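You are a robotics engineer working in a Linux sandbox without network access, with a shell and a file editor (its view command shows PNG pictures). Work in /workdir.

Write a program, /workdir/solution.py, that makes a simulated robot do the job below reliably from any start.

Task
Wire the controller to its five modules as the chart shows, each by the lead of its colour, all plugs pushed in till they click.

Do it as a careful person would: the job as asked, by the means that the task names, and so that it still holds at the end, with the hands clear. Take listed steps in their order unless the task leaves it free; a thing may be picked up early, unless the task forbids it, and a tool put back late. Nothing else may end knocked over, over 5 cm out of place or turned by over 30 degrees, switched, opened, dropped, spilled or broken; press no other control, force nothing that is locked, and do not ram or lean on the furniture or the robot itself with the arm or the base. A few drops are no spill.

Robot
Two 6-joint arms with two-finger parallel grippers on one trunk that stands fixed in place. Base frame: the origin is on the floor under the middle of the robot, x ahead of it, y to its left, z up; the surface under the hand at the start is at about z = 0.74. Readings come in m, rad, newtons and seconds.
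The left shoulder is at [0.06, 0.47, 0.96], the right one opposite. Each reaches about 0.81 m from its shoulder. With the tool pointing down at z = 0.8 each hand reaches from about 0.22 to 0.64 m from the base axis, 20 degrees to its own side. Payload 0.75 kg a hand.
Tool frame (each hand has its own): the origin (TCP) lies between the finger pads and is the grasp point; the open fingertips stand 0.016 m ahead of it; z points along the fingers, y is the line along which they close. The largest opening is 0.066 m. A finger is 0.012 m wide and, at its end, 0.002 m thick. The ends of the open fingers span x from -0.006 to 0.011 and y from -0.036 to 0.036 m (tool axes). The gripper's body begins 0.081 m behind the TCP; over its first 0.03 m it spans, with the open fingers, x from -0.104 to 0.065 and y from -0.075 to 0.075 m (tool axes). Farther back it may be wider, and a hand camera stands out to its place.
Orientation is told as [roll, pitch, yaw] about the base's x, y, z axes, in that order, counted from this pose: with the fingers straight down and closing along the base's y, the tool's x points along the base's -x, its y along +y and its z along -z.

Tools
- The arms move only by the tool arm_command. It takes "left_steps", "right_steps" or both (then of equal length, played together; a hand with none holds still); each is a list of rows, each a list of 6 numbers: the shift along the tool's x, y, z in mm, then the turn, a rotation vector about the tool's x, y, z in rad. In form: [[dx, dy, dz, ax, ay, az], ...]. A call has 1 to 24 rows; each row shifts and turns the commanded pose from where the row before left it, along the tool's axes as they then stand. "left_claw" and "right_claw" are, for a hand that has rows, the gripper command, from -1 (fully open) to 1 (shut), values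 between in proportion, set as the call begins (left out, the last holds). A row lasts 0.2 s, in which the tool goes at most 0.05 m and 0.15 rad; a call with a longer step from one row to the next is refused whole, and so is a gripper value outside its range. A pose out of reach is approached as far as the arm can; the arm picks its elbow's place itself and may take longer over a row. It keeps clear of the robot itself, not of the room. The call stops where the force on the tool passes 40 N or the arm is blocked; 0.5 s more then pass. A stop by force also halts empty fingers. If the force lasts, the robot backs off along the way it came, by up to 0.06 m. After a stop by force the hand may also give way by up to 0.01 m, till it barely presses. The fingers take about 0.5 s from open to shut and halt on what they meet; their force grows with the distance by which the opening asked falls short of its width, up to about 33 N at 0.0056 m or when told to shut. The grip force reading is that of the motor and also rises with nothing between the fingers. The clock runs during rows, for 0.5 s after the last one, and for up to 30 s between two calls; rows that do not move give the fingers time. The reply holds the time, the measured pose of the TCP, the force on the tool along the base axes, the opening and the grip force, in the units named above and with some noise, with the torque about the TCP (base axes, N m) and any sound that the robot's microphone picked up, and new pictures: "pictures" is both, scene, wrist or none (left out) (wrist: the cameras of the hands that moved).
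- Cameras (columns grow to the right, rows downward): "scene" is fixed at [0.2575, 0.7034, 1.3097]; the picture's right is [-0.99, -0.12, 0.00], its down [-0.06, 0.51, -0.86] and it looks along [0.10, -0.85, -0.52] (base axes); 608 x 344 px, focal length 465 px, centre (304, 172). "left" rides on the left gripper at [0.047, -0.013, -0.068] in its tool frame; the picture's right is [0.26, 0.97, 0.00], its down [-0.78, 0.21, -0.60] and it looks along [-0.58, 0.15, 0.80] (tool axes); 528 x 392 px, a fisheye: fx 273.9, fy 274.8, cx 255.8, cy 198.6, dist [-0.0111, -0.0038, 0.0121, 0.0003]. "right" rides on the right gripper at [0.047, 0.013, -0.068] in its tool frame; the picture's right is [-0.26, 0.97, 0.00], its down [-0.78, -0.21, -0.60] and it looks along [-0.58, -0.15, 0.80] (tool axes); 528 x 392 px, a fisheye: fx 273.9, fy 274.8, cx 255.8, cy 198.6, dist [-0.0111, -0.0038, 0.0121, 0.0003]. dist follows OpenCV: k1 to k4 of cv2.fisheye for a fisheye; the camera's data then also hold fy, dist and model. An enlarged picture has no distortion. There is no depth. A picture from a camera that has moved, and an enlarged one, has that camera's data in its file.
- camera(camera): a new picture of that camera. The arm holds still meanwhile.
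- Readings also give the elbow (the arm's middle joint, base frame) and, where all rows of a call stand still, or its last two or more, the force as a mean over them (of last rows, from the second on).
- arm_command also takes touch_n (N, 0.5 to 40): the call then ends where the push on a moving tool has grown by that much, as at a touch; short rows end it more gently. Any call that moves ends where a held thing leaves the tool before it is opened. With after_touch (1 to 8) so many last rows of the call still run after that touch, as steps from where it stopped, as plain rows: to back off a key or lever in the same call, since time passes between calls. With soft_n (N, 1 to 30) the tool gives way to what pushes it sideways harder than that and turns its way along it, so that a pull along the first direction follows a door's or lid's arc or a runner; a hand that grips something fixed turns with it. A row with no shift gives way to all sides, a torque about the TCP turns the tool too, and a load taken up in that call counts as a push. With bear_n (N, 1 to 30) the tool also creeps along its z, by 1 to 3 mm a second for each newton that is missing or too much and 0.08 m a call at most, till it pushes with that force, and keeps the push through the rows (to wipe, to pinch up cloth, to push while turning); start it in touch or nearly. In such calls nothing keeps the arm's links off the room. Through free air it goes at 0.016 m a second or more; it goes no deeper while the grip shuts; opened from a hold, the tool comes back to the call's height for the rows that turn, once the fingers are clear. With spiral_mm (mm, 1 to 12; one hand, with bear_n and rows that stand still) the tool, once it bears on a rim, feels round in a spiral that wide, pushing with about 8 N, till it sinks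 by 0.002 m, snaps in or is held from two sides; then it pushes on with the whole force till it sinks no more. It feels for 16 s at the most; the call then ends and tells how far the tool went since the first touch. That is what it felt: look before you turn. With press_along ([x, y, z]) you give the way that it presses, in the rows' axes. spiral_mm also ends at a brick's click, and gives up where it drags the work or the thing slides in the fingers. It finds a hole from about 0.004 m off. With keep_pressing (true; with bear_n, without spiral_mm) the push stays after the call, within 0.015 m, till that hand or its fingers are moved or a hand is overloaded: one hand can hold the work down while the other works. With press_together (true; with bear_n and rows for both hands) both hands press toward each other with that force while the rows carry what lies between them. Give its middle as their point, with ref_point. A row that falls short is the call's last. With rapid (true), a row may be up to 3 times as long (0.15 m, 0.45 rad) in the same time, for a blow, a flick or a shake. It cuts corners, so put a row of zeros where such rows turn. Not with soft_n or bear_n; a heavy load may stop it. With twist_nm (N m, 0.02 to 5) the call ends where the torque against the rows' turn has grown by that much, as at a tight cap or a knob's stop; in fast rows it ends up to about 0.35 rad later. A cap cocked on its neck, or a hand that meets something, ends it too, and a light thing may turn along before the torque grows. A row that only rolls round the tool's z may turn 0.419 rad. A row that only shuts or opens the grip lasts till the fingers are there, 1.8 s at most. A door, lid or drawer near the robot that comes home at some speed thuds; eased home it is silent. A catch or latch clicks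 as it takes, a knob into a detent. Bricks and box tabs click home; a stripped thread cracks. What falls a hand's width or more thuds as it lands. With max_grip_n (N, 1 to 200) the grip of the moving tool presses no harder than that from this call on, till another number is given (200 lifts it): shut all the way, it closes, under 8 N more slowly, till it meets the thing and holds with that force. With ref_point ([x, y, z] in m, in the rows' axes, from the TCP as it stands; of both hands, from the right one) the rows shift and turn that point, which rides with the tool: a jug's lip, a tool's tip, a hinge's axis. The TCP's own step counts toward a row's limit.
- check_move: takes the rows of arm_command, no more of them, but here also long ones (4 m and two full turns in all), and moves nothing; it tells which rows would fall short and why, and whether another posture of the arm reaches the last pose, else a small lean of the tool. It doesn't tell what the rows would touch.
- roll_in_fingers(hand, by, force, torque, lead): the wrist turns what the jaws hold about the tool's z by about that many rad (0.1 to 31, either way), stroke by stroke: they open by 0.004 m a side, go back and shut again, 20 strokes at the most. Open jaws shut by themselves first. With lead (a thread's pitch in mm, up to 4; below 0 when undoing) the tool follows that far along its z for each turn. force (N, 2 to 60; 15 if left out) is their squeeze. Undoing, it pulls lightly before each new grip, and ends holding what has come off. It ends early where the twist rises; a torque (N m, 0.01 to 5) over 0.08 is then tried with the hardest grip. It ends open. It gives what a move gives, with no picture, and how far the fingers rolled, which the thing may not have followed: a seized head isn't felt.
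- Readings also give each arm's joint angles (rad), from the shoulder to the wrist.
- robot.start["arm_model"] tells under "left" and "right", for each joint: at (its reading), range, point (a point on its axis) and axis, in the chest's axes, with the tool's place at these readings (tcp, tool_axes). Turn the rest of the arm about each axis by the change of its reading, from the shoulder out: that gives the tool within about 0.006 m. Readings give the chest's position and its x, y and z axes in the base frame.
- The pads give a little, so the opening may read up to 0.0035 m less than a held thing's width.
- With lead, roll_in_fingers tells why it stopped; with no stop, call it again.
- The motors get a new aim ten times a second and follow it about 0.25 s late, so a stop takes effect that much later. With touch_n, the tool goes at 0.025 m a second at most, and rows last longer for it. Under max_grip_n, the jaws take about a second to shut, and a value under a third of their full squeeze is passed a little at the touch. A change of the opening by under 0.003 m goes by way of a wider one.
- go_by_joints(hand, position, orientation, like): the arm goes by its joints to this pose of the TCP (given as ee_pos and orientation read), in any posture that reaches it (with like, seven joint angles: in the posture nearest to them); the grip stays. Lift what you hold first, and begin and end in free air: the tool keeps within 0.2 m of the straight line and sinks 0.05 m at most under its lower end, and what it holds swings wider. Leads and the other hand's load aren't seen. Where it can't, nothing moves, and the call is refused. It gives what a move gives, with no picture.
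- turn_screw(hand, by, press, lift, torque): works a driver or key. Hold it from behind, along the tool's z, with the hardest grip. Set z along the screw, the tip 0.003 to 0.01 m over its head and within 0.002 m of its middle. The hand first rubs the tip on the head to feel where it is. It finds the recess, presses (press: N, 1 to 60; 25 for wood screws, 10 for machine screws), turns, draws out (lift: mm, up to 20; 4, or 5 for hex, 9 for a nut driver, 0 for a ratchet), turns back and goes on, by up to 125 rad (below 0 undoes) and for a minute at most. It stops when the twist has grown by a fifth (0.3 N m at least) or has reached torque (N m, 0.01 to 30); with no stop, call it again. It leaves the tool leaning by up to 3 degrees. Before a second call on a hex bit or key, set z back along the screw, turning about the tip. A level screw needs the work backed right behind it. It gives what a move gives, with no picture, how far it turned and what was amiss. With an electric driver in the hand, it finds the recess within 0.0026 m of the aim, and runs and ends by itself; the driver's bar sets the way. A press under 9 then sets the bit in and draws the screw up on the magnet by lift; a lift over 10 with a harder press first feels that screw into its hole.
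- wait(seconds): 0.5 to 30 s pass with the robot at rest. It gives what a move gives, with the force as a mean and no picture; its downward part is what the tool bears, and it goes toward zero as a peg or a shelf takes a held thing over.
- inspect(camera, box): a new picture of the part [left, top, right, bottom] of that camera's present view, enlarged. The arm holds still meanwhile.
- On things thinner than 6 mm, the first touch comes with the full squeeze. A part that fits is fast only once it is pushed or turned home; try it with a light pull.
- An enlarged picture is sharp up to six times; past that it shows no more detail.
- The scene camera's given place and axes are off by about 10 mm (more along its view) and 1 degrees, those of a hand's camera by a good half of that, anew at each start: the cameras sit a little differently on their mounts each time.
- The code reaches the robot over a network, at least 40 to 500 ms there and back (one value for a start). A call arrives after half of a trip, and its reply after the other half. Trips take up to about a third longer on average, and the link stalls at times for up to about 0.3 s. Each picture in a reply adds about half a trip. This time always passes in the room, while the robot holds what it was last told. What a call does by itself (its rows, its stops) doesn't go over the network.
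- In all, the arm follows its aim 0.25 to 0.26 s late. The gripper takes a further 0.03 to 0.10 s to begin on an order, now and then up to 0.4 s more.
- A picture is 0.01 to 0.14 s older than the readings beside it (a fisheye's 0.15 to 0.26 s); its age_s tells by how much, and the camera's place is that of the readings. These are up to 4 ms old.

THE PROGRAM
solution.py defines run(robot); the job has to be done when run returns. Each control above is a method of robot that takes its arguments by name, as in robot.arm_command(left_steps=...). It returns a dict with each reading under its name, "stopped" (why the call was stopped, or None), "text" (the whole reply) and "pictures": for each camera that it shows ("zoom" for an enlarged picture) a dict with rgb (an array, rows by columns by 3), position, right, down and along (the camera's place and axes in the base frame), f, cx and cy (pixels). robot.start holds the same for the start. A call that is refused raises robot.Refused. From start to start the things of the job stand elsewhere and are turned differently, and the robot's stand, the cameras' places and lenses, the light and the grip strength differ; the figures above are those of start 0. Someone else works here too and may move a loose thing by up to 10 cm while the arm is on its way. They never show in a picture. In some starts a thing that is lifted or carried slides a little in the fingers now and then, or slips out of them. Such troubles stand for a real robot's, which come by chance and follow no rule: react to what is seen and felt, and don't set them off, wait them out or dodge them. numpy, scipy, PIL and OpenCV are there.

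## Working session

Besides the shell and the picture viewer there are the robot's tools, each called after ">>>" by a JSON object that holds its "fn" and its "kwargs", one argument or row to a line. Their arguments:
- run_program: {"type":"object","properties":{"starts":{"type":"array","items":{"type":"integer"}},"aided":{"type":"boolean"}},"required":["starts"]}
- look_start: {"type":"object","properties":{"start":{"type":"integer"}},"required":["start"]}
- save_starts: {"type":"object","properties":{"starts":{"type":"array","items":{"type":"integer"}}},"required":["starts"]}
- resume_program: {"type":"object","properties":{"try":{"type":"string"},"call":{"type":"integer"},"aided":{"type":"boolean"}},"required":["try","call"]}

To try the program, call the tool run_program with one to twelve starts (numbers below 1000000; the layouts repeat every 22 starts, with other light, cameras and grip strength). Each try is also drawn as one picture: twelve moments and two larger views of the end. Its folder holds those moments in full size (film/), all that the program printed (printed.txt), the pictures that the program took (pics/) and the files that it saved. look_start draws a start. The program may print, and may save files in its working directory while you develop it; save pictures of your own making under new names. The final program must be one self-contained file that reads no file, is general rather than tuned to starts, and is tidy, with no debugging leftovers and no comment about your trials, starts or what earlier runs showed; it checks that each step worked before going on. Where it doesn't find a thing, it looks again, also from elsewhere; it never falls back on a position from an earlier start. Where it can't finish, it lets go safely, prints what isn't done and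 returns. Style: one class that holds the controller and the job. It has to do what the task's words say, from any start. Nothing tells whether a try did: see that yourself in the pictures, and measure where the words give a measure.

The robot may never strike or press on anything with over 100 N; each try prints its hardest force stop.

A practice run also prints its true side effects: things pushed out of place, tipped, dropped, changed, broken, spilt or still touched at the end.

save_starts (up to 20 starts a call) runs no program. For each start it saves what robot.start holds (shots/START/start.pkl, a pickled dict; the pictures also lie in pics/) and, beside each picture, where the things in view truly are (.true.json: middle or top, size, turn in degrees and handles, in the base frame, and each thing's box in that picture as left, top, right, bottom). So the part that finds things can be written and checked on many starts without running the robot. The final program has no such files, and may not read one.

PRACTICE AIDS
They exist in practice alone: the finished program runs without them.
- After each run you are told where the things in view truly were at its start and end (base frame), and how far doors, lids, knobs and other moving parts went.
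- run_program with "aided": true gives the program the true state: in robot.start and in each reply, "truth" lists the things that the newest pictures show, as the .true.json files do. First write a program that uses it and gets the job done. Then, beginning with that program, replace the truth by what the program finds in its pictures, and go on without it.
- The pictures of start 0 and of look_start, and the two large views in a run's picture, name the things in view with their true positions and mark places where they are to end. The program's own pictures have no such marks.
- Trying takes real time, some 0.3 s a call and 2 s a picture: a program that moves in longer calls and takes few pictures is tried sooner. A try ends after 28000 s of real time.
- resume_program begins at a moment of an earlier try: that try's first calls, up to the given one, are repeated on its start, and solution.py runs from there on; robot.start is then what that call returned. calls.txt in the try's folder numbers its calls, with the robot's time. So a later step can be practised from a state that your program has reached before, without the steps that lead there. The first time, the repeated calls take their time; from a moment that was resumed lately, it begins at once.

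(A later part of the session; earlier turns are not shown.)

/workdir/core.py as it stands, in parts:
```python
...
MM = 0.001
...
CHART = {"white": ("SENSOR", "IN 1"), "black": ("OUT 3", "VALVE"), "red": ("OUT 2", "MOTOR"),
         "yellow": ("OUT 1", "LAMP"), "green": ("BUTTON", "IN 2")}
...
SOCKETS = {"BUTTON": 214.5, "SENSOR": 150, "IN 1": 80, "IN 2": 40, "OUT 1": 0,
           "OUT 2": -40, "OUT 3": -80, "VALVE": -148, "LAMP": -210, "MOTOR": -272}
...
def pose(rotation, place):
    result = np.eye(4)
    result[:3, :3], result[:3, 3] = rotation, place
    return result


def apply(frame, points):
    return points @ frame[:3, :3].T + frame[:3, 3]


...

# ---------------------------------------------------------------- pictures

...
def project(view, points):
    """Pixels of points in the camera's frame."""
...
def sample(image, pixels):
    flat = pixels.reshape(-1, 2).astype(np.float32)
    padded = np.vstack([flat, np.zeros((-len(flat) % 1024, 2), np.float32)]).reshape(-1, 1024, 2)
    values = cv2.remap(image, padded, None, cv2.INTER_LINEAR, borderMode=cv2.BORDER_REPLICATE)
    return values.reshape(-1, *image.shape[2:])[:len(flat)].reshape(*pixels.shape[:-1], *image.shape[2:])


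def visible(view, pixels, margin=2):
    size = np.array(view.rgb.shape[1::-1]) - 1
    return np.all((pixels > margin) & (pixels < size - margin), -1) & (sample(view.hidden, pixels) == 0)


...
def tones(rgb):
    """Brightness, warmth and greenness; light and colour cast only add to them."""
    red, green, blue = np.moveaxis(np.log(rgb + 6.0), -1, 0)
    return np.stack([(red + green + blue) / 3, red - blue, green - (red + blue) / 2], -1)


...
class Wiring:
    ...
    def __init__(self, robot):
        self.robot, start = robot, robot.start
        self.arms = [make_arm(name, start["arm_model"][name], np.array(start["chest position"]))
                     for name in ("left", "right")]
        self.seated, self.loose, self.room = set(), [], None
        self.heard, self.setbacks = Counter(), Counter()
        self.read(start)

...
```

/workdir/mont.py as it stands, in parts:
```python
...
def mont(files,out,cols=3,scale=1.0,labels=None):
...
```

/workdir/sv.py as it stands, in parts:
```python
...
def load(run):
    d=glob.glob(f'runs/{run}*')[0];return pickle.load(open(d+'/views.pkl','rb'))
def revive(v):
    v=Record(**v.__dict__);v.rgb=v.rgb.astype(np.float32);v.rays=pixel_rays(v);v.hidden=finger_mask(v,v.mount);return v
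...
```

View /workdir/start0/pics/000_scene.png

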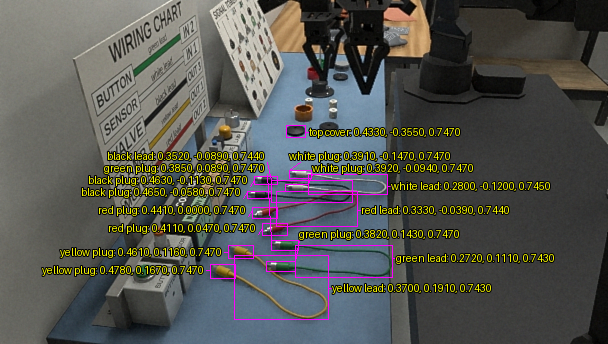

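```bash
cd /workdir && grep -v "push\|line \|learn" runs/015_start18/log.txt | cut -c1-220 | sed -n 1,110p; python3 sv.py 015_start18 57-59,65,66,73,83,84 4 0.7
```

```text
[24 35s v10] SURVEY b(-127,-254,7 yaw 18)0.93 b(-144,-203,8 yaw 18)0.93 g(-105,117,7 yaw -20)1.03 g(-123,67,7 yaw -20)1.03 r(-74,-56,7 yaw -21)1.00 r(-54,-6,7 yaw -21)0.95 w(-55,-112,8 yaw -9)0.99 w(-63,-166,7 yaw -9)0.9
[24 35s v10] HANDLE white (-55,-112,8 yaw -9) SENSOR False
[24 35s v10]   pick left 20
[27 42s v11]    approach (-56,-112,9 yaw -8) 13 52
[30 46s v12]    approach (-56,-112,9 yaw -8) 0 51
[34 52s v12]    closed 0.0136
[36 54s v13]    held [-1.8 -0.2 13.4] tilt 19.3 [27, 27, 27, 27, 10, 22]
[47 71s v15] HEARD snap
[59 93s v19] SURVEY b(-142,-207,7 yaw 18)0.93 b(-126,-259,7 yaw 18)0.90 g(-107,119,7 yaw -20)0.95 g(-122,67,8 yaw -12)0.95 r(-73,-55,7 yaw -22)0.99 r(-53,-6,7 yaw -21)0.95 w(-61,-149,7 yaw -63)0.97 y(-126,189,7 yaw -21)1
[59 93s v19] HANDLE white (-61,-149,7 yaw -63) IN 1 False
[59 93s v19]   pick left 28
[63 100s v20]    approach (-62,-148,9 yaw -65) 13 52
[67 105s v21]    approach (-62,-147,9 yaw -65) 0 53
[69 108s v21]    closed 0.0133
[71 110s v22]    held [-2.2 -0.2 15. ] tilt 28.2 [26, 25, 25, 25, 10, 9]
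[82 128s v24] HEARD snap
[94 147s v28] SURVEY b(-142,-207,7 yaw 18)0.90 b(-126,-259,8 yaw 18)0.90 g(-122,67,7 yaw -20)1.03 g(-105,118,7 yaw -20)1.03 r(-73,-56,7 yaw -22)0.97 r(-53,-6,7 yaw -21)0.95 y(-126,189,7 yaw -20)1.01 y(-108,240,7 yaw -20)
[94 147s v28] HANDLE black (-142,-207,7 yaw 18) OUT 3 False
[94 147s v28]   pick right 20
[97 151s v29]    approach (-139,-207,8 yaw 17) 13 53
[100 155s v30]    approach (-139,-207,9 yaw 17) 0 53
[102 159s v30]    closed 0.0133
[104 161s v31]    held [-1.3  0.  11.6] tilt 19.2 [34, 34, 34, 34, 12, 27]
[111 172s v32]    move off [-1.1  1.7  2.1] tries 4
[119 182s v34] HEARD snap
[131 201s v38] SURVEY b(-117,-263,8 yaw -48)0.89 g(-122,67,7 yaw -20)1.03 g(-105,118,7 yaw -20)1.02 r(-73,-56,7 yaw -22)1.00 r(-54,-6,7 yaw -21)0.94 y(-126,190,7 yaw -20)1.01 y(-107,240,7 yaw -21)0.99
[131 201s v38] HANDLE black (-117,-263,8 yaw -48) VALVE False
[131 201s v38]   pick right 20
[135 208s v39]    approach (-115,-263,9 yaw -47) 13 52
[137 211s v40]    approach (-115,-263,9 yaw -47) 0 52
[139 215s v40]    closed 0.0133
[141 216s v41]    held [-0.7  0.  12. ] tilt 20.6 [34, 34, 34, 34, 13, 24]
[148 228s v42]    move off [1.2 1.  1.5] tries 4
[154 235s v44] HEARD snap
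[166 253s v48] SURVEY g(-122,67,7 yaw -20)1.03 g(-105,118,7 yaw -20)1.02 r(-74,-56,7 yaw -22)0.98 r(-54,-6,7 yaw -21)0.96 y(-126,190,7 yaw -20)1.01 y(-107,240,7 yaw -20)1.00
[166 253s v48] HANDLE red (-74,-56,7 yaw -22) MOTOR False
[166 253s v48]   pick left 20
[169 258s v49]    approach (-73,-55,9 yaw -22) 13 52
[173 263s v50]    approach (-74,-55,9 yaw -22) 0 51
[176 268s v50]    closed 0.0136
[178 270s v51]    held [-2.6 -0.1 13.9] tilt 19.7 [23, 23, 23, 24, 10, 20]
[178 270s v51]   lay (-70,-140,8 yaw -30)
[191 294s v55] SURVEY g(-122,67,7 yaw -20)1.03 g(-104,118,7 yaw -20)1.03 r(-71,-140,7 yaw -30)0.95 r(-53,-7,7 yaw -12)0.94 y(-126,189,7 yaw -21)1.01 y(-107,240,7 yaw -20)1.00
[191 294s v55] HANDLE red (-71,-140,7 yaw -30) MOTOR False
[191 294s v55]   pick right 20
[194 298s v56]    approach (-69,-138,10 yaw -31) 13 53
[197 302s v57]    approach (-69,-138,10 yaw -31) 0 52
[199 305s v57]    closed 0.0133
[201 307s v58]    held [-1.3  0.1 13.5] tilt 20.3 [23, 23, 23, 15, 18, 18]
[204 312s v59]    in hand failed [16, 16, 17, 10, 9, 17] 0.0133
[204 312s v59] SETBACK the plug does not sit in the fingers as it should
[209 320s v59] HEARD pop
[218 333s v63] SURVEY g(-122,67,7 yaw -19)1.03 g(-105,118,7 yaw -20)1.02 r(-58,-5,7 yaw 52)1.02 r(-71,-240,7 yaw -75)0.99 y(-126,189,7 yaw -20)1.00 y(-108,240,7 yaw -21)0.98
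[218 333s v63] HANDLE red (-71,-240,7 yaw -75) MOTOR False
[218 333s v63]   pick right 20
[222 340s v64]    approach (-71,-233,8 yaw -79) 13 25
[224 343s v65]    approach (-71,-232,9 yaw -79) 0 22
[227 348s v65]    closed 0.0133
[229 350s v66]    in hand failed [11, 12, 9, 6, 13, 7] 0.0133
[229 350s v66] SETBACK the plug does not sit in the fingers as it should
[243 372s v70] SURVEY g(-123,67,7 yaw -20)1.03 g(-105,118,7 yaw -20)1.02 r(-107,-240,8 yaw -78)1.03 r(-62,-1,7 yaw 53)0.98 y(-126,189,7 yaw -21)1.02 y(-107,240,7 yaw -20)0.99
[243 372s v70] HANDLE red (-107,-240,8 yaw -78) MOTOR False
[243 372s v70]   pick right 20
[247 379s v71]    approach (-106,-233,8 yaw -80) 13 28
[249 382s v72]    approach (-106,-233,8 yaw -81) 0 23
[252 386s v72]    closed 0.0136
[254 388s v73]    in hand failed [8, 14, 7, 10, 17, 8] 0.0136
[254 388s v73] SETBACK the plug does not sit in the fingers as it should
[268 410s v77] SURVEY g(-122,67,7 yaw -19)1.03 g(-105,118,7 yaw -20)1.02 r(-62,-1,7 yaw 53)1.01 r(-107,-239,8 yaw -78)1.01 y(-126,190,7 yaw -21)1.00 y(-107,240,7 yaw -20)1.00
[268 410s v77] HANDLE red (-107,-239,8 yaw -78) MOTOR False
[268 410s v77]   pick right 20
[272 417s v78]    approach (-105,-238,10 yaw -80) 13 42
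[275 421s v79]    approach (-105,-238,10 yaw -80) 0 51
[279 427s v79]    move off [-0.2 -0.6 -1.6] tries 4
[280 429s v79]    closed 0.0146
[282 431s v80]    held [-4.6  0.6 14.7] tilt 19.2 [34, 34, 8, 12, 17, 25]
[298 454s v84]    in hand failed [6, 0, 6, 5, 0, 6] 0.0121
[298 454s v84] SETBACK the plug does not sit in the fingers as it should
[312 476s v88] SURVEY g(-123,67,7 yaw -20)1.03 g(-105,117,8 yaw -20)1.02 r(-133,-261,7 yaw -45)1.03 r(-49,-17,7 yaw 33)0.99 y(-126,190,7 yaw -21)1.00 y(-107,241,7 yaw -21)1.00
[312 476s v88] HANDLE red (-133,-261,7 yaw -45) MOTOR False
[312 476s v88]   pick right 20
[316 482s v89]    approach (-133,-260,11 yaw -45) 13 53
[319 486s v90]    approach (-133,-260,11 yaw -45) 0 53
[321 490s v90]    closed 0.0136
[323 492s v91]    held [-3.4  0.1 14.2] tilt 18.6 [34, 34, 34, 34, 13, 28]
[339 514s v95] HEARD snap
[351 532s v99] SURVEY g(-122,67,7 yaw -19)1.03 g(-105,118,7 yaw -19)1.03 r(-51,-18,7 yaw 50)1.03 y(-126,190,7 yaw -21)1.00 y(-107,241,7 yaw -20)0.99
[351 532s v99] HANDLE red (-51,-18,7 yaw 50) OUT 2 False
[351 532s v99]   pick left 20
[354 536s v100]    approach (-51,-18,9 yaw 50) 13 53
[357 540s v101]    approach (-51,-18,9 yaw 50) 0 52
[361 547s v101]    closed 0.0133
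[363 549s v102]    held [-2.9 -0.  13.2] tilt 19.0 [26, 26, 26, 26, 10, 25]
[373 564s v105] HEARD snap
[385 582s v109] SURVEY g(-122,68,7 yaw -19)1.03 g(-105,118,7 yaw -20)1.01 y(-126,190,7 yaw -21)1.00 y(-107,241,7 yaw -20)1.00
[385 582s v109] HANDLE yellow (-126,190,7 yaw -21) LAMP False
[385 582s v109]   pick left 10
[389 589s v110]    approach (-126,190,9 yaw -21) 13 52
[393 594s v111]    approach (-126,191,9 yaw -21) 0 53
[395 598s v111]    closed 0.0136
[397 600s v112]    held [-0.5 -0.2 13.1] tilt 9.5 [30, 30, 30, 30, 11, 25]
[397 600s v112]   lay (-190,-170,8 yaw -75)
[413 630s v116] SURVEY g(-105,118,7 yaw -20)1.03 g(-122,66,7 yaw -19)0.96 y(-117,206,7 yaw 61)1.03 y(-190,-167,7 yaw -88)1.02
[413 630s v116] HANDLE yellow (-190,-167,7 yaw -88) LAMP False
[413 630s v116]   pick right 20
[416 635s v117]    approach (-187,-166,9 yaw -88) 13 52
[419 639s v118]    approach (-187,-166,10 yaw -88) 0 53
[421 643s v118]    closed 0.0133
[423 644s v119]    held [-1.8  0.1 13.5] tilt 20.1 [34, 34, 34, 34, 20, 26]
[434 663s v122] STOP stopped in row 5 (right hand): the force on the tool passed its limit at 40 N (the readings are from after the []
```

View /workdir/tmp/m.png

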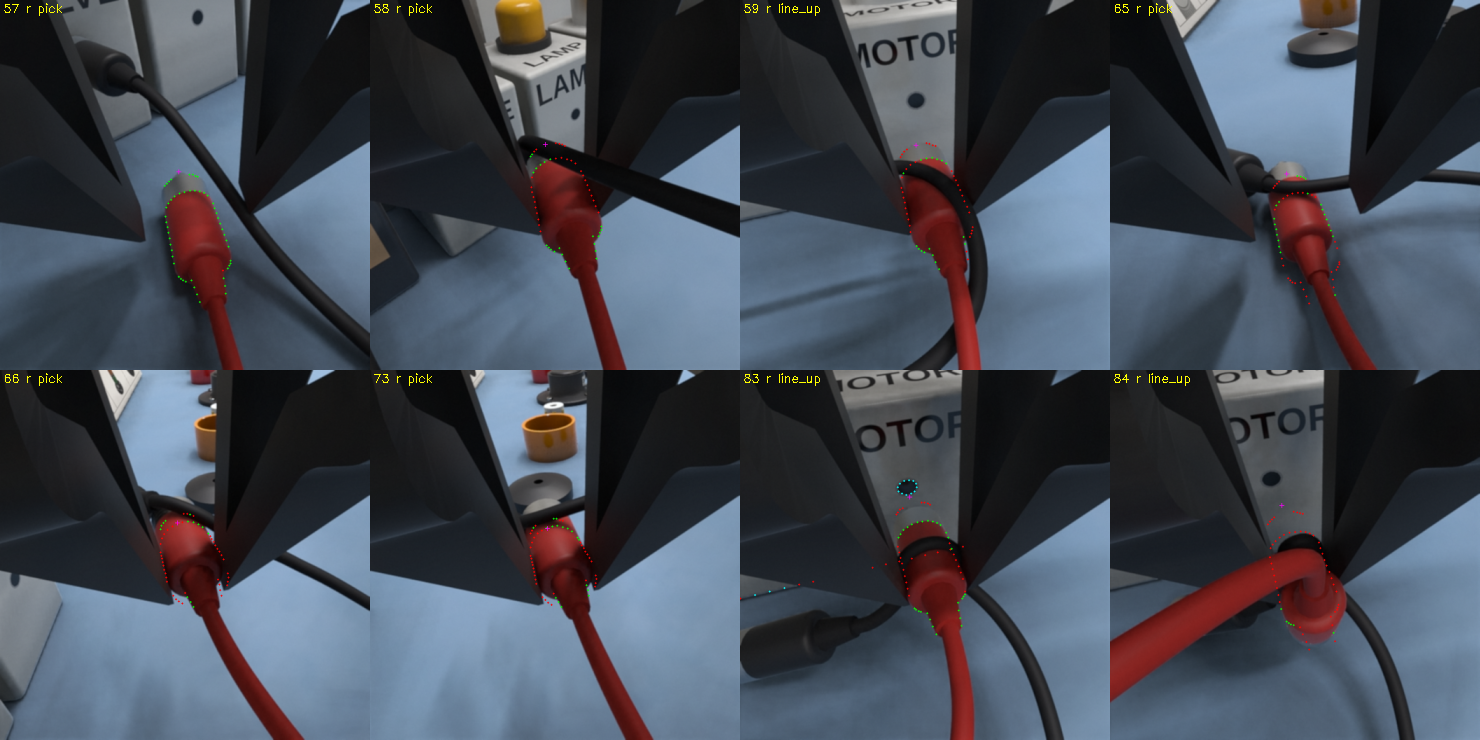

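```bash
cd /workdir && python3 sv.py 015_start3 87,88,97,103,110 5 0.6; cp tmp/m.png tmp/m1.png; python3 sv.py 015_start7 31,39,73,80,160 5 0.6; cp tmp/m.png tmp/m2.png;  python3 sv.py 015_start9 17,24,25,167,168 5 0.6; python3 -c "
import cv2,numpy as np
a=[cv2.imread(f'tmp/{n}.png') for n in ('m1','m2','m')]
w=max(x.shape[1] for x in a)
cv2.imwrite('tmp/m.png',np.vstack([np.pad(x,((0,0),(0,w-x.shape[1]),(0,0))) for x in a]))"; sed -n '/v7[0-9]\]/p' runs/015_start7/log.txt | cut -c1-200 | head -40
```

```text
[248 370s v70]    learn right False 44 0.86 [ 0.1 -0.1  1.8] [ 0.   0.2 -0.1]
[255 380s v73]    learn left False 40 0.8 [ 0.8 -0.1 -0.5] [ 0.1  0.  -0.2]
[255 380s v73] SURVEY g(-68,107,7 yaw 21)1.02 g(-50,51,7 yaw 20)1.02 r(-82,-23,7 yaw -1)0.95 r(-83,-78,8 yaw -8)0.91 y(-121,169,7 yaw 37)1.03 y(-154,212,7 yaw 38)1.03
[255 380s v73] HANDLE red (-83,-78,8 yaw -8) MOTOR False
[255 380s v73]   pick right 20
[259 386s v74]    approach (-82,-75,8 yaw -2) 13 47
[263 393s v74]    move off [-0.7 -0.9 -2.3] tries 4
[264 393s v75]    approach (-82,-75,8 yaw -3) 0 38
[268 399s v75]    closed 0.0134
[270 401s v76]    held [-0.7  0.1 14.3] tilt 19.9 [19, 19, 19, 16, 11, 14]
[277 413s v77]    move off [ 3.5 -6.1 -0.4] tries 4
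[282 419s v78]    move off [ 2.5 -6.   0.2] tries 4
[287 426s v79]    move off [ 2.  -6.4 -1.1] tries 4
```

View /workdir/tmp/m.png

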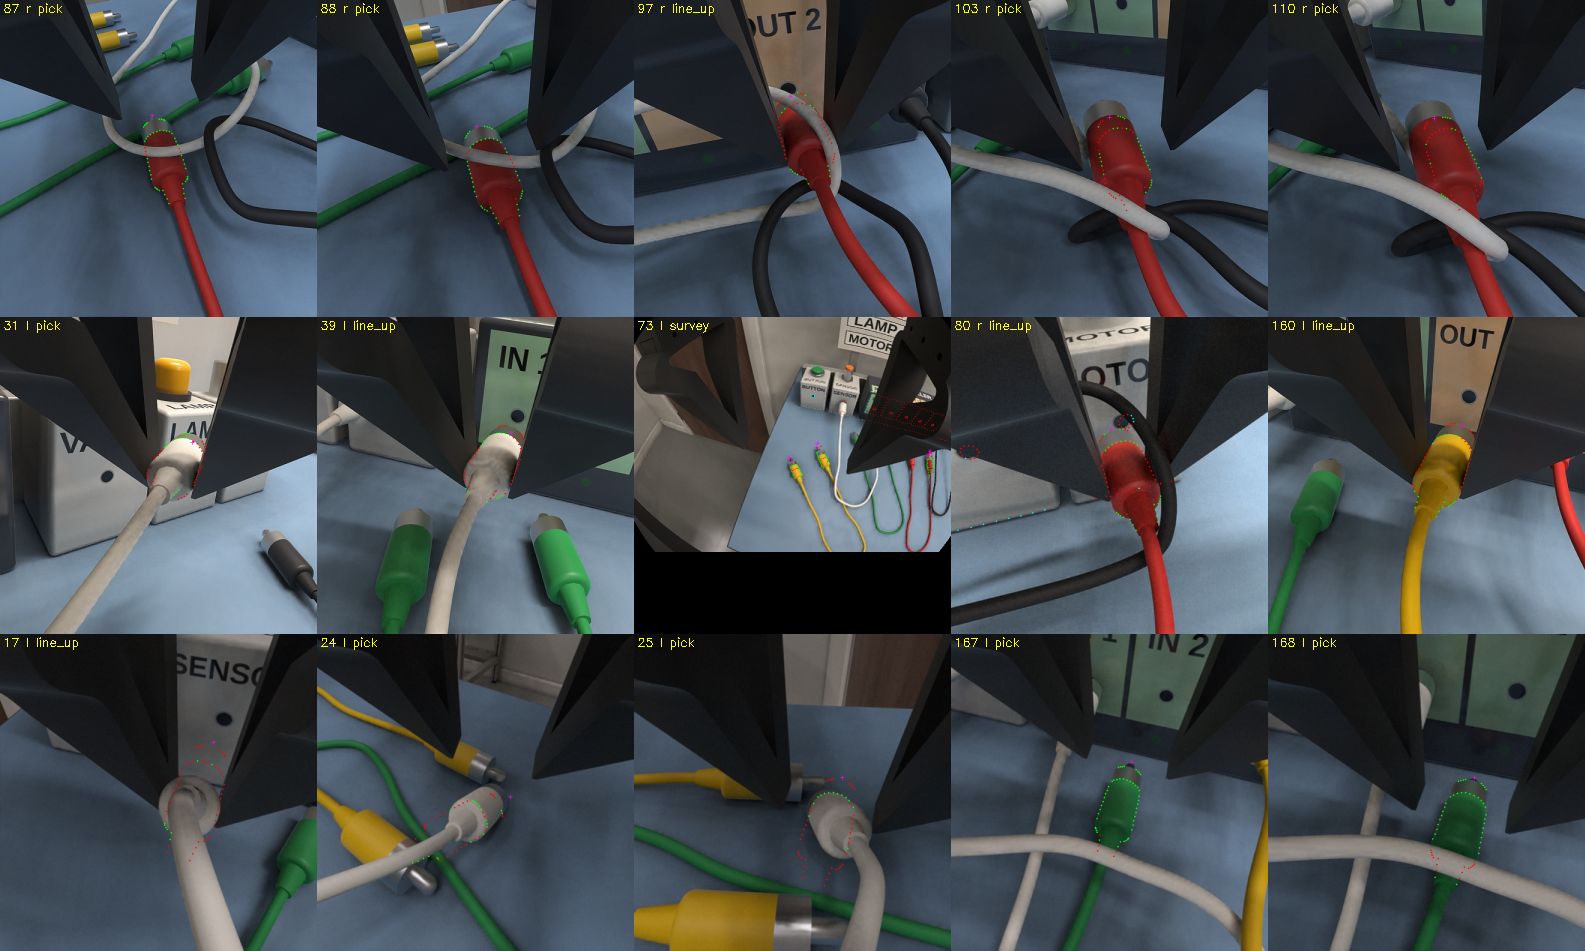

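```bash
cd /workdir && cat data.py | head -40; ls shots/3 shots/3/pics; python3 - <<'E'
import json,glob
t=json.load(open(glob.glob('shots/3/pics/*scene*.true.json')[0]))
print(json.dumps(t)[:2500])
E
python3 -c "import mujoco" ; python3 -c "import matplotlib; print('mpl')"; python3 -c "import numba"; which gcc g++ cc
```

```text
import pickle,glob
def shots(pat='runs/008_start*'):
    out={}
    for d in sorted(glob.glob(pat)):
        out[int(d.split('start')[1])]=pickle.load(open(d+'/shots.pkl','rb'))
    return out
shots/3:
pics
start.pkl

shots/3/pics:
000_left.json
000_left.png
000_left.true.json
000_right.json
000_right.png
000_right.true.json
000_scene.json
000_scene.png
000_scene.true.json
{"time_s": 0.0, "things": [{"name": "green lead", "centre": [0.334, 0.046, 0.743], "corners": [[0.266, 0.06, 0.742], [0.269, 0.014, 0.742], [0.426, 0.033, 0.747], [0.417, 0.086, 0.747]], "top_z": 0.747, "box": [163, 188, 236, 237]}, {"name": "green plug", "centre": [0.44, 0.09, 0.747], "size": [0.015, 0.015, 0.05], "yaw": -81.0, "tilt": 90, "foot_top_z": [0.74, 0.755], "box": [221, 178, 239, 190]}, {"name": "green plug", "centre": [0.448, 0.036, 0.747], "size": [0.015, 0.015, 0.05], "yaw": -81.0, "tilt": 90, "foot_top_z": [0.74, 0.755], "box": [236, 189, 253, 201]}, {"name": "white lead", "centre": [0.325, -0.121, 0.744], "corners": [[0.252, -0.136, 0.742], [0.408, -0.152, 0.747], [0.419, -0.102, 0.747], [0.265, -0.091, 0.742]], "top_z": 0.747, "box": [189, 238, 273, 291]}, {"name": "white plug", "centre": [0.441, -0.104, 0.747], "size": [0.015, 0.015, 0.05], "yaw": -95.0, "tilt": 90, "foot_top_z": [0.74, 0.755], "box": [264, 228, 286, 240]}, {"name": "white plug", "centre": [0.431, -0.155, 0.747], "size": [0.015, 0.015, 0.05], "yaw": -97.0, "tilt": 90, "foot_top_z": [0.74, 0.755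], "box": [273, 245, 296, 258]}, {"name": "black lead", "centre": [0.327, -0.196, 0.746], "corners": [[0.258, -0.178, 0.754], [0.388, -0.266, 0.747], [0.416, -0.222, 0.747], [0.285, -0.141, 0.745]], "top_z": 0.754, "box": [205, 277, 298, 306]}, {"name": "black plug", "centre": [0.435, -0.235, 0.747], "size": [0.015, 0.015, 0.05], "yaw": -124.0, "tilt": 90, "foot_top_z": [0.738, 0.756], "box": [296, 274, 323, 282]}, {"name": "black plug", "centre": [0.406, -0.279, 0.747], "size": [0.015, 0.015, 0.05], "yaw": -125.0, "tilt": 90, "foot_top_z": [0.738, 0.756], "box": [298, 298, 326, 307]}, {"name": "yellow lead", "centre": [0.275, 0.164, 0.743], "corners": [[0.209, 0.185, 0.742], [0.206, 0.144, 0.742], [0.363, 0.135, 0.747], [0.365, 0.19, 0.747]], "top_z": 0.747, "box": [126, 173, 191, 213]}, {"name": "yellow plug", "centre": [0.387, 0.189, 0.747], "size": [0.015, 0.015, 0.05], "yaw": -91.0, "tilt": 90, "foot_top_z": [0.74, 0.755], "box": [182, 165, 201, 175]}, {"name": "yellow plug", "centre": [0.386, 0.135, 0.747], "size": [0.015, 0.015, 0.05], "yaw": -91.0, "tilt": 90, "foot_top_z": [0.74, 0.755], "box": [190, 177, 211, 187]}, {"name": "red lead", "centre": [0.276, -0.042, 0.743], "corners": [[0.205, -0.029, 0.742], [0.209, -0.066, 0.742], [0.367, -0.058, 0.747], [0.361, -0.004, 0.747]], "top_z": 0.747, "box": [149, 221, 232, 277]}, {"name": "red plug", "centre": [0.383, -0.001, 0.7Traceback (most recent call last):
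  File "<string>", line 1, in <module>
    import matplotlib; print('mpl')
    ^^^^^^^^^^^^^^^^^
ModuleNotFoundError: No module named 'matplotlib'
Traceback (most recent call last):
  File "<string>", line 1, in <module>
    import numba
ModuleNotFoundError: No module named 'numba'
which: no gcc in (/usr/local/sbin:/usr/local/bin:/usr/sbin:/usr/bin:/sbin:/bin)
which: no g++ in (/usr/local/sbin:/usr/local/bin:/usr/sbin:/usr/bin:/sbin:/bin)
which: no cc in (/usr/local/sbin:/usr/local/bin:/usr/sbin:/usr/bin:/sbin:/bin)
```

```bash
cd /workdir && python3 -c "import mujoco; print(mujoco.__version__)"; python3 - <<'E'
import json,glob,numpy as np
for s in range(22):
    T={}
    for f in glob.glob(f'shots/{s}/pics/*.true.json'):
        for t in json.load(open(f))['things']:
            T[(t['name'],tuple(t.get('centre',t.get('top',[0]))))]=t
    if s==3: print([(k) for k in T if 'plug' not in k[0] and 'lead' not in k[0]])
E
cat plot.py | head -40
```

```text
3.10.0
[('divider disc', (0.348, -0.43, 0.747))]
import cv2,numpy as np
def scat(series,w=400,h=300,title='',xr=None,yr=None,line=False):
    im=np.full((h,w,3),255,np.uint8)
    X=np.concatenate([s[0] for s in series]);Y=np.concatenate([s[1] for s in series])
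    xr=xr or (X.min(),X.max());yr=yr or (Y.min(),Y.max())
    f=lambda x,y:(int(20+(x-xr[0])/(xr[1]-xr[0]+1e-12)*(w-40)),int(h-20-(y-yr[0])/(yr[1]-yr[0]+1e-12)*(h-40)))
    cv2.line(im,f(xr[0],0),f(xr[1],0),(200,200,200));cv2.line(im,f(0,yr[0]),f(0,yr[1]),(200,200,200))
    cols=[(255,0,0),(0,0,255),(0,150,0),(0,0,0),(200,0,200),(0,170,220),(200,200,0),(120,120,120)]
    for i,s in enumerate(series):
        P=[f(x,y) for x,y in zip(*s)]
        for p in P:cv2.circle(im,p,2,cols[i%8],-1)
        if line: cv2.polylines(im,[np.array(P)],False,cols[i%8])
    cv2.putText(im,f'{title} x[{xr[0]:.3g},{xr[1]:.3g}] y[{yr[0]:.3g},{yr[1]:.3g}]',(5,h-5),0,0.4,(0,0,0))
    return im
```

```bash
cd /workdir && python3 - <<'E'
import json,glob,numpy as np
names=set()
for s in range(22):
    for f in glob.glob(f'shots/{s}/pics/*.true.json'):
        for t in json.load(open(f))['things']: names.add(t['name'])
print(names)
t=json.load(open('shots/3/pics/000_scene.true.json'))
print([k for k in t])
E
grep -h "SURVEY" -m1 runs/01[2-5]*/log.txt | cut -c1-10 | head -3; grep -n "0.14" t2*.py t1*.py | head; head -30 t20.py
```

```text
{'divider disc', 'green plug', 'red plug', 'green lead', 'black plug', 'yellow plug', 'yellow lead', 'black lead', 'red lead', 'white plug', 'top cover', 'white lead'}
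['time_s', 'things']
[23 37s v1
[24 43s v1
[26 48s v1
t10.py:3:Y0={1:0.14,12:-0.01,18:0.09,3:-0.01,6:0.09,8:-0.01,0:0.04,10:-0.01,13:0.04,14:0.09,19:-0.01,2:0.09,5:0.09}
import pickle,time,numpy as np,mont
from core import *
L=pickle.load(open('tmp/located.pkl','rb'));t=time.time();good=[];bad=[];V=[]
for i,p in enumerate(L):
    v=Record(rgb=p['rgb'].astype(np.float32),f=p['f'],fy=p.get('fy',p['f']),cx=p['cx'],cy=p['cy'],dist=p.get('dist'),opening=p['opening'],camera=p['T'])
    v.rays=pixel_rays(v);v.hidden=finger_mask(v,p['M']);classify(v);v.balance=v.bench/v.bench.mean()
    for c in CHART:
        for g in find_plugs(v,c):
            e=min([(inv(g.frame)@np.r_[ce,1])[:2] for n,ce,yaw in p['truth'] if n==c],key=norm)
            f=fit_plug(v,g.frame,c,ON_BENCH)
            (good if norm(e)<0.009 else bad).append((g.score,c,i,f.hits,f.share,g.frame,e))
print((time.time()-t)/len(L))
for c in CHART:
    print(c,'good',np.percentile([g[0] for g in good if g[1]==c],[0,3,10,50]).round(2),np.percentile([g[3] for g in good if g[1]==c],[0,3,10,50]),len([g for g in good if g[1]==c]),'bad',[(round(float(b[0]),2),int(b[3])) for b in sorted(bad,key=lambda b:-b[0]) if b[1]==c][:10])
def crop(i,c,lab):
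    p=L[i];v=Record(f=p['f'],fy=p.get('fy',p['f']),cx=p['cx'],cy=p['cy'],dist=p.get('dist'));uv=project(v,apply(inv(p['T']),c));k=p['f']/np.linalg.norm(c-p['T'][:3,3])*0.05
    im=cv2.resize(cv2.getRectSubPix(p['rgb'],(int(2*k),int(2*k)),tuple(uv)),(200,200))[:,:,::-1].copy();cv2.putText(im,lab,(2,190),0,0.4,(0,255,255));return im
bad.sort(key=lambda b:-b[0]);good.sort(key=lambda b:b[0])
mont.mont([crop(b[2],b[5][:3,3],f'{b[1]} {b[2]} {b[0]:.2f} h{b[3]} {b[5][0,3]*1000:.0f},{b[5][1,3]*1000:.0f}') for b in bad[:24]+good[:8]],'tmp/m.png',8)
```

```bash
cd /workdir && cat > lay.py <<'E'
import json,glob,pickle,numpy as np,cv2,mont
from core import *
KN={1:0.14,12:-0.01,18:0.09,3:-0.01,6:0.09,8:-0.01,0:0.04,10:-0.01,13:0.04,14:0.09,19:-0.01,2:0.09,5:0.09}
COL={'green':(40,160,40),'white':(255,255,255),'black':(0,0,0),'yellow':(0,220,240),'red':(30,30,220)}
L={}
for s in range(22):
    st=pickle.load(open(f'shots/{s}/start.pkl','rb'));p=st['pictures']['scene']
    cam=pose(np.c_[p['right'],p['down'],p['along']],p['position'])
    v=Record(f=p['f'],fy=p['f'],cx=p['cx'],cy=p['cy'],dist=None);rgb=p['rgb'].astype(np.float32)
    t=tones(cv2.GaussianBlur(rgb,(0,0),1))
    g=t[...,2]
    sc=[]
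    for y0 in (-0.01,0.04,0.09,0.14):
        c=project(v,apply(inv(cam),np.array([0.553,y0+0.2145,0.74+0.09])))
        x,y=int(c[0]),int(c[1]);w=g[max(y-9,0):y+10,max(x-12,0):x+13]
        sc.append(np.sort(w.ravel())[-40:].mean() if w.size else -1)
    y0=(-0.01,0.04,0.09,0.14)[int(np.argmax(sc))]
    if s in KN and KN[s]!=y0: print('diff',s,y0,KN[s],np.round(sc,2))
    y0=KN.get(s,y0)
    T=[]
    for f in glob.glob(f'shots/{s}/pics/*.true.json'):
        for t in json.load(open(f))['things']:
            if not any(t['name']==o['name'] and t['centre']==o['centre'] for o in T): T.append(t)
    L[s]=(y0,T)
pickle.dump(L,open('tmp/layouts.pkl','wb'))
ims=[]
for s,(y0,T) in sorted(L.items(),key=lambda kv:kv[1][0]):
    k=560;im=np.full((215,400,3),150,np.uint8)
    P=lambda x,y:(int((0.3-y)*k+5),int(-x*k+15))
    cv2.rectangle(im,P(0,0.29),P(-0.33,-0.42),(190,150,120),-1)
    for c,(a,b) in CHART.items():
        for n in (a,b): cv2.line(im,P(0.01,SOCKETS[n]*MM),P(-0.045,SOCKETS[n]*MM),COL[c],1)
    for t in T:
        c=t['name'].split()[0];x,y=t['centre'][0]-0.523,t['centre'][1]-y0
        if 'plug' in t['name']:
            a=np.radians(t['yaw']+90);d=np.array([np.cos(a),np.sin(a)])
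            cv2.line(im,P(x-0.02*d[0],y-0.02*d[1]),P(x+0.015*d[0],y+0.015*d[1]),COL[c],6);cv2.line(im,P(x,y),P(x+0.025*d[0],y+0.025*d[1]),COL[c],2)
        elif 'lead' in t['name']:
            cv2.polylines(im,[np.array([P(q[0]-0.523,q[1]-y0) for q in t['corners']])],True,COL[c],1)
        else: cv2.circle(im,P(x,y),8,(80,80,80),-1)
    cv2.putText(im,f'{s} y0={y0}',(300,205),0,0.45,(255,0,255),1);ims.append(im)
mont.mont(ims,'tmp/m.png',4)
E
python3 lay.py
```

```text
diff 0 -0.01 0.04 [0.7  0.13 0.05 0.05]
diff 6 -0.01 0.09 [0.16 0.03 0.03 0.02]
diff 14 -0.01 0.09 [0.16 0.03 0.04 0.04]
diff 18 0.14 0.09 [0.02 0.01 0.47 0.52]
```

View /workdir/tmp/m.png

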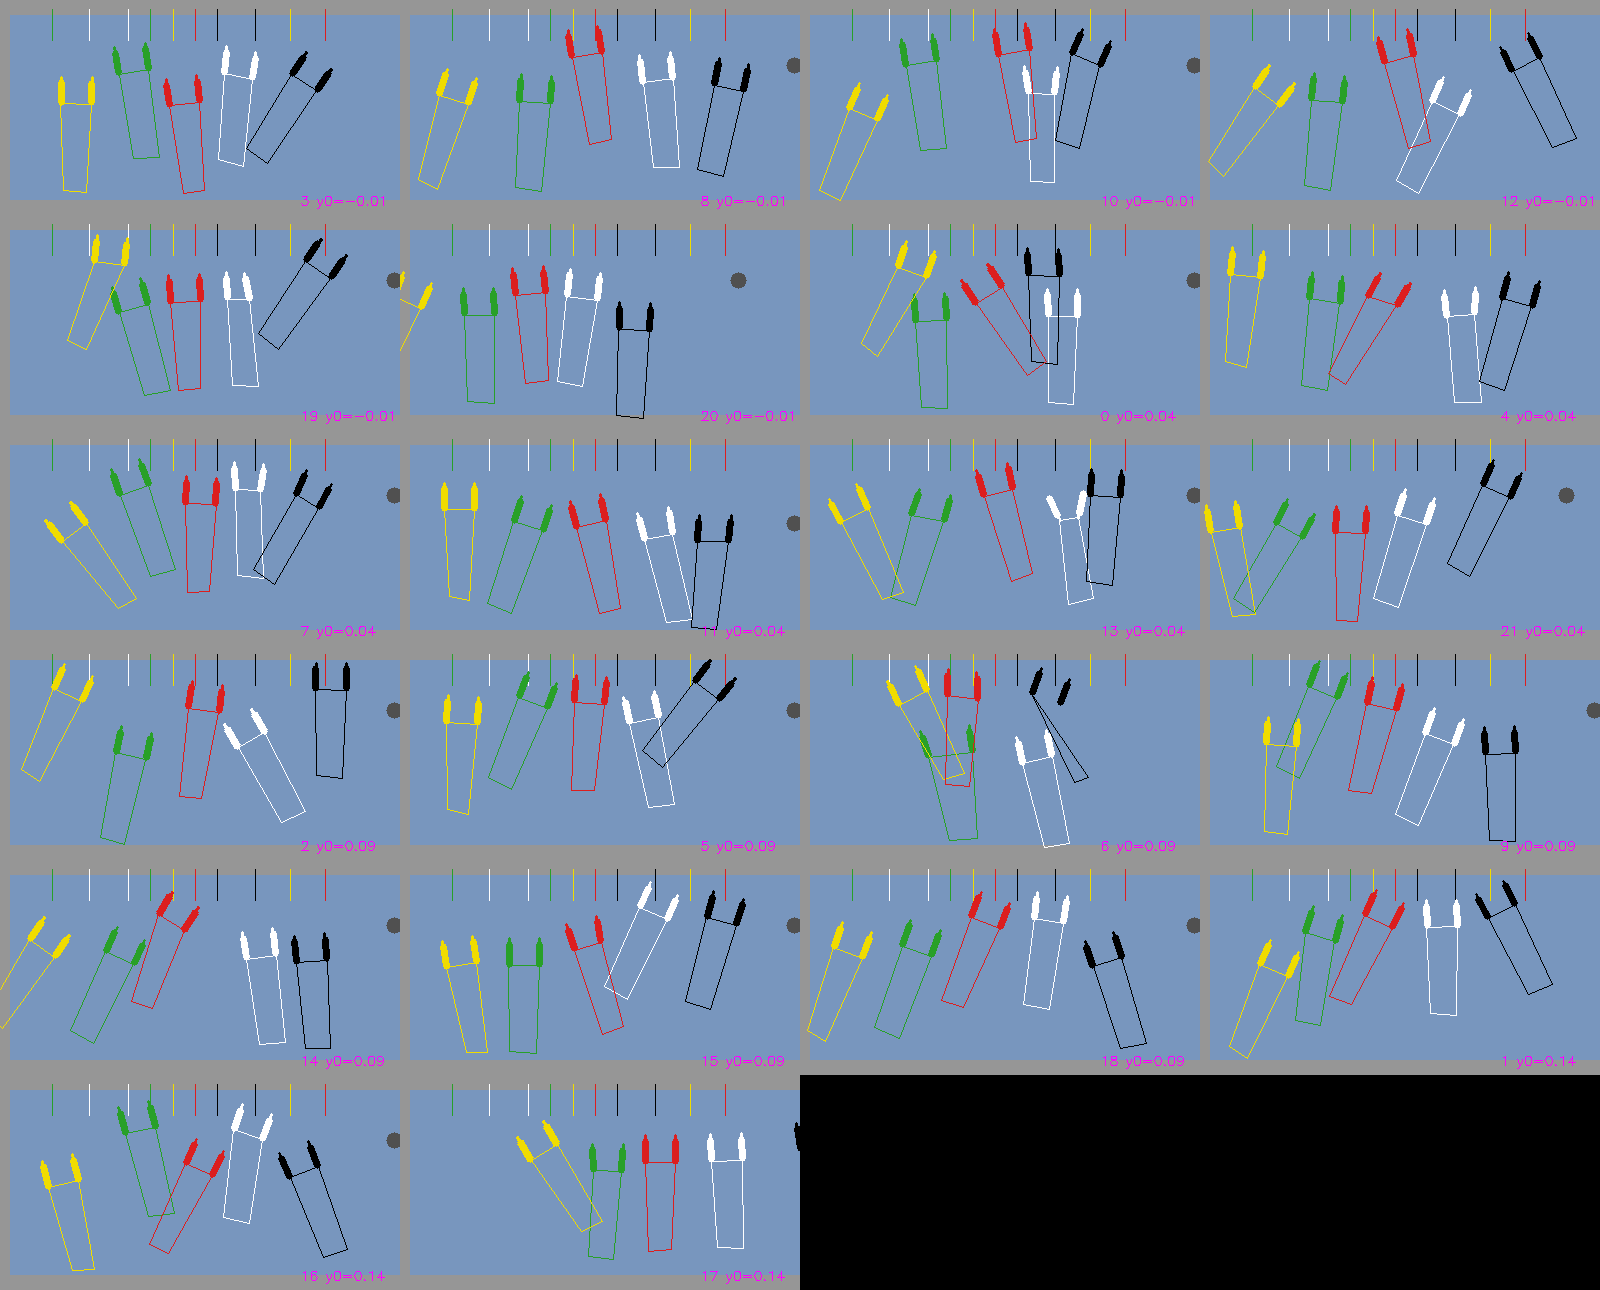

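```bash
cd /workdir && cat > top.py <<'E'
# python3 top.py run [survey indices] [cols] [mm per px]
import sys,numpy as np,cv2,mont
from core import *
import sv
def topview(vs,px=2.0,z=0.006):
    g=np.stack(np.meshgrid(np.arange(0.0,-0.36,-px*MM),np.arange(0.31,-0.39,-px*MM),[z],indexing='ij'),-1)[:,:,0]
    im=np.zeros(g.shape);best=np.full(g.shape[:2],np.inf)
    for v in vs:
        v=sv.revive(v);p=project(v,apply(inv(v.camera),g));d=np.where(visible(v,p),norm(g-v.camera[:3,3],axis=-1),np.inf)
        im=np.where((d<best)[...,None],sample(v.rgb,p)*130/np.median(v.rgb[100:300,150:400].mean(2)),im);best=np.minimum(best,d)
    im=np.ascontiguousarray(im.clip(0,255).astype(np.uint8)[:,:,::-1])
    for pl in getattr(vs[-1],'loose',[]):
        q=apply(pl.frame,np.array([[0.025,0,0],[0.04,0,0]]));P=[(int((0.31-a[1])/px/MM),int(-a[0]/px/MM)) for a in q]
        cv2.line(im,P[0],P[1],(255,0,255),1)
    return im
def surveys(V):
    out=[];cur=[]
    for v in V:
        if 'survey' in v.tag:
            cur.append(v)
            if hasattr(v,'loose'): out.append(cur);cur=[]
    return out
if __name__=='__main__':
    ims=[];tags=[]
    for run in sys.argv[1].split('+'):
        S=surveys(sv.load(run)[0]);ns=range(len(S))
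        if len(sys.argv)>2 and sys.argv[2]!='all':
            ns=[]
            for t in sys.argv[2].split(','):
                a=t.split(':');ns+=list(range(int(a[0]),int(a[-1])+1))
        px=float(sys.argv[4]) if len(sys.argv)>4 else 1.8
        for n in ns:
            if -len(S)<=n<len(S): ims.append(topview(S[n],px));tags.append(f'{run[4:]} #{n} v{S[n][-1].tag.split()[0]}')
    mont.mont(ims,'tmp/m.png',int(sys.argv[3]) if len(sys.argv)>3 else 4,1,tags)
E
python3 top.py 015_start18+015_start7 0:15
```

```text
(no output)
```

View /workdir/tmp/m.png

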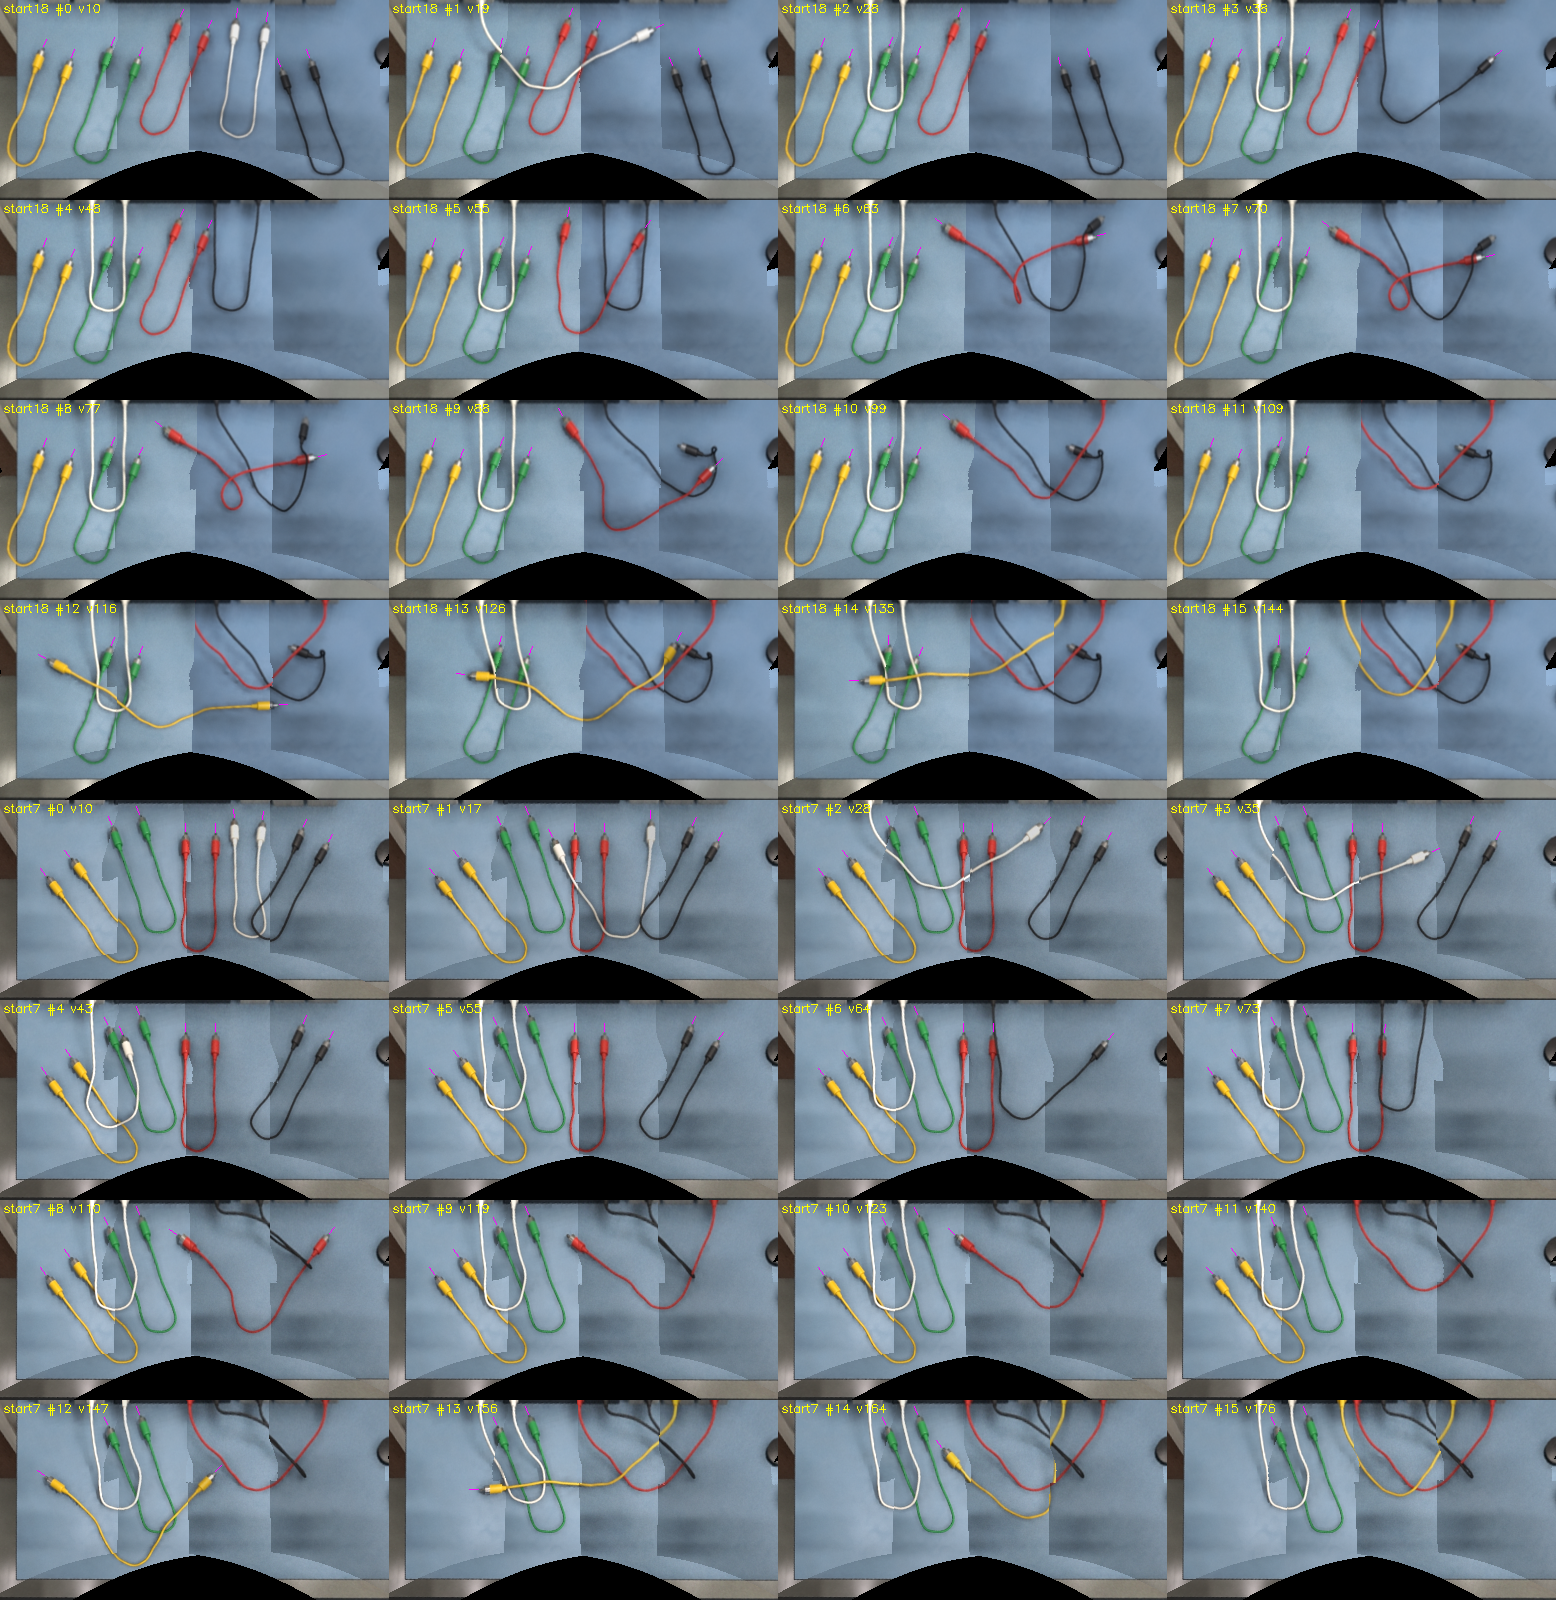

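```bash
cd /workdir && python3 top.py 015_start9+015_start0 0:15 4 2; grep -c . runs/015_start0/log.txt; grep "SETBACK\|HEARD\|END" runs/015_start0/log.txt | cut -c1-150
```

```text
184
[90 166s v26] HEARD snap
[113 211s v33] SETBACK the plug does not sit in the fingers as it should
[139 261s v40] SETBACK the plug does not sit in the fingers as it should
[163 309s v47] SETBACK the plug does not sit in the fingers as it should
[190 361s v54] SETBACK the plug does not sit in the fingers as it should
[215 410s v61] SETBACK the plug does not sit in the fingers as it should
[244 467s v69] SETBACK the plug does not sit in the fingers as it should
[269 516s v76] SETBACK the plug does not sit in the fingers as it should
[294 564s v83] SETBACK the plug does not sit in the fingers as it should
[318 611s v90] SETBACK the plug does not sit in the fingers as it should
[342 659s v97] SETBACK the plug does not sit in the fingers as it should
[367 707s v104] SETBACK the plug does not sit in the fingers as it should
[391 754s v111] SETBACK the plug does not sit in the fingers as it should
[415 801s v118] SETBACK the plug does not sit in the fingers as it should
[440 849s v125] SETBACK the plug does not sit in the fingers as it should
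[445 859s v125] END ['SENSOR'] {'snap': 1} 1136s real, 156s cpu
```

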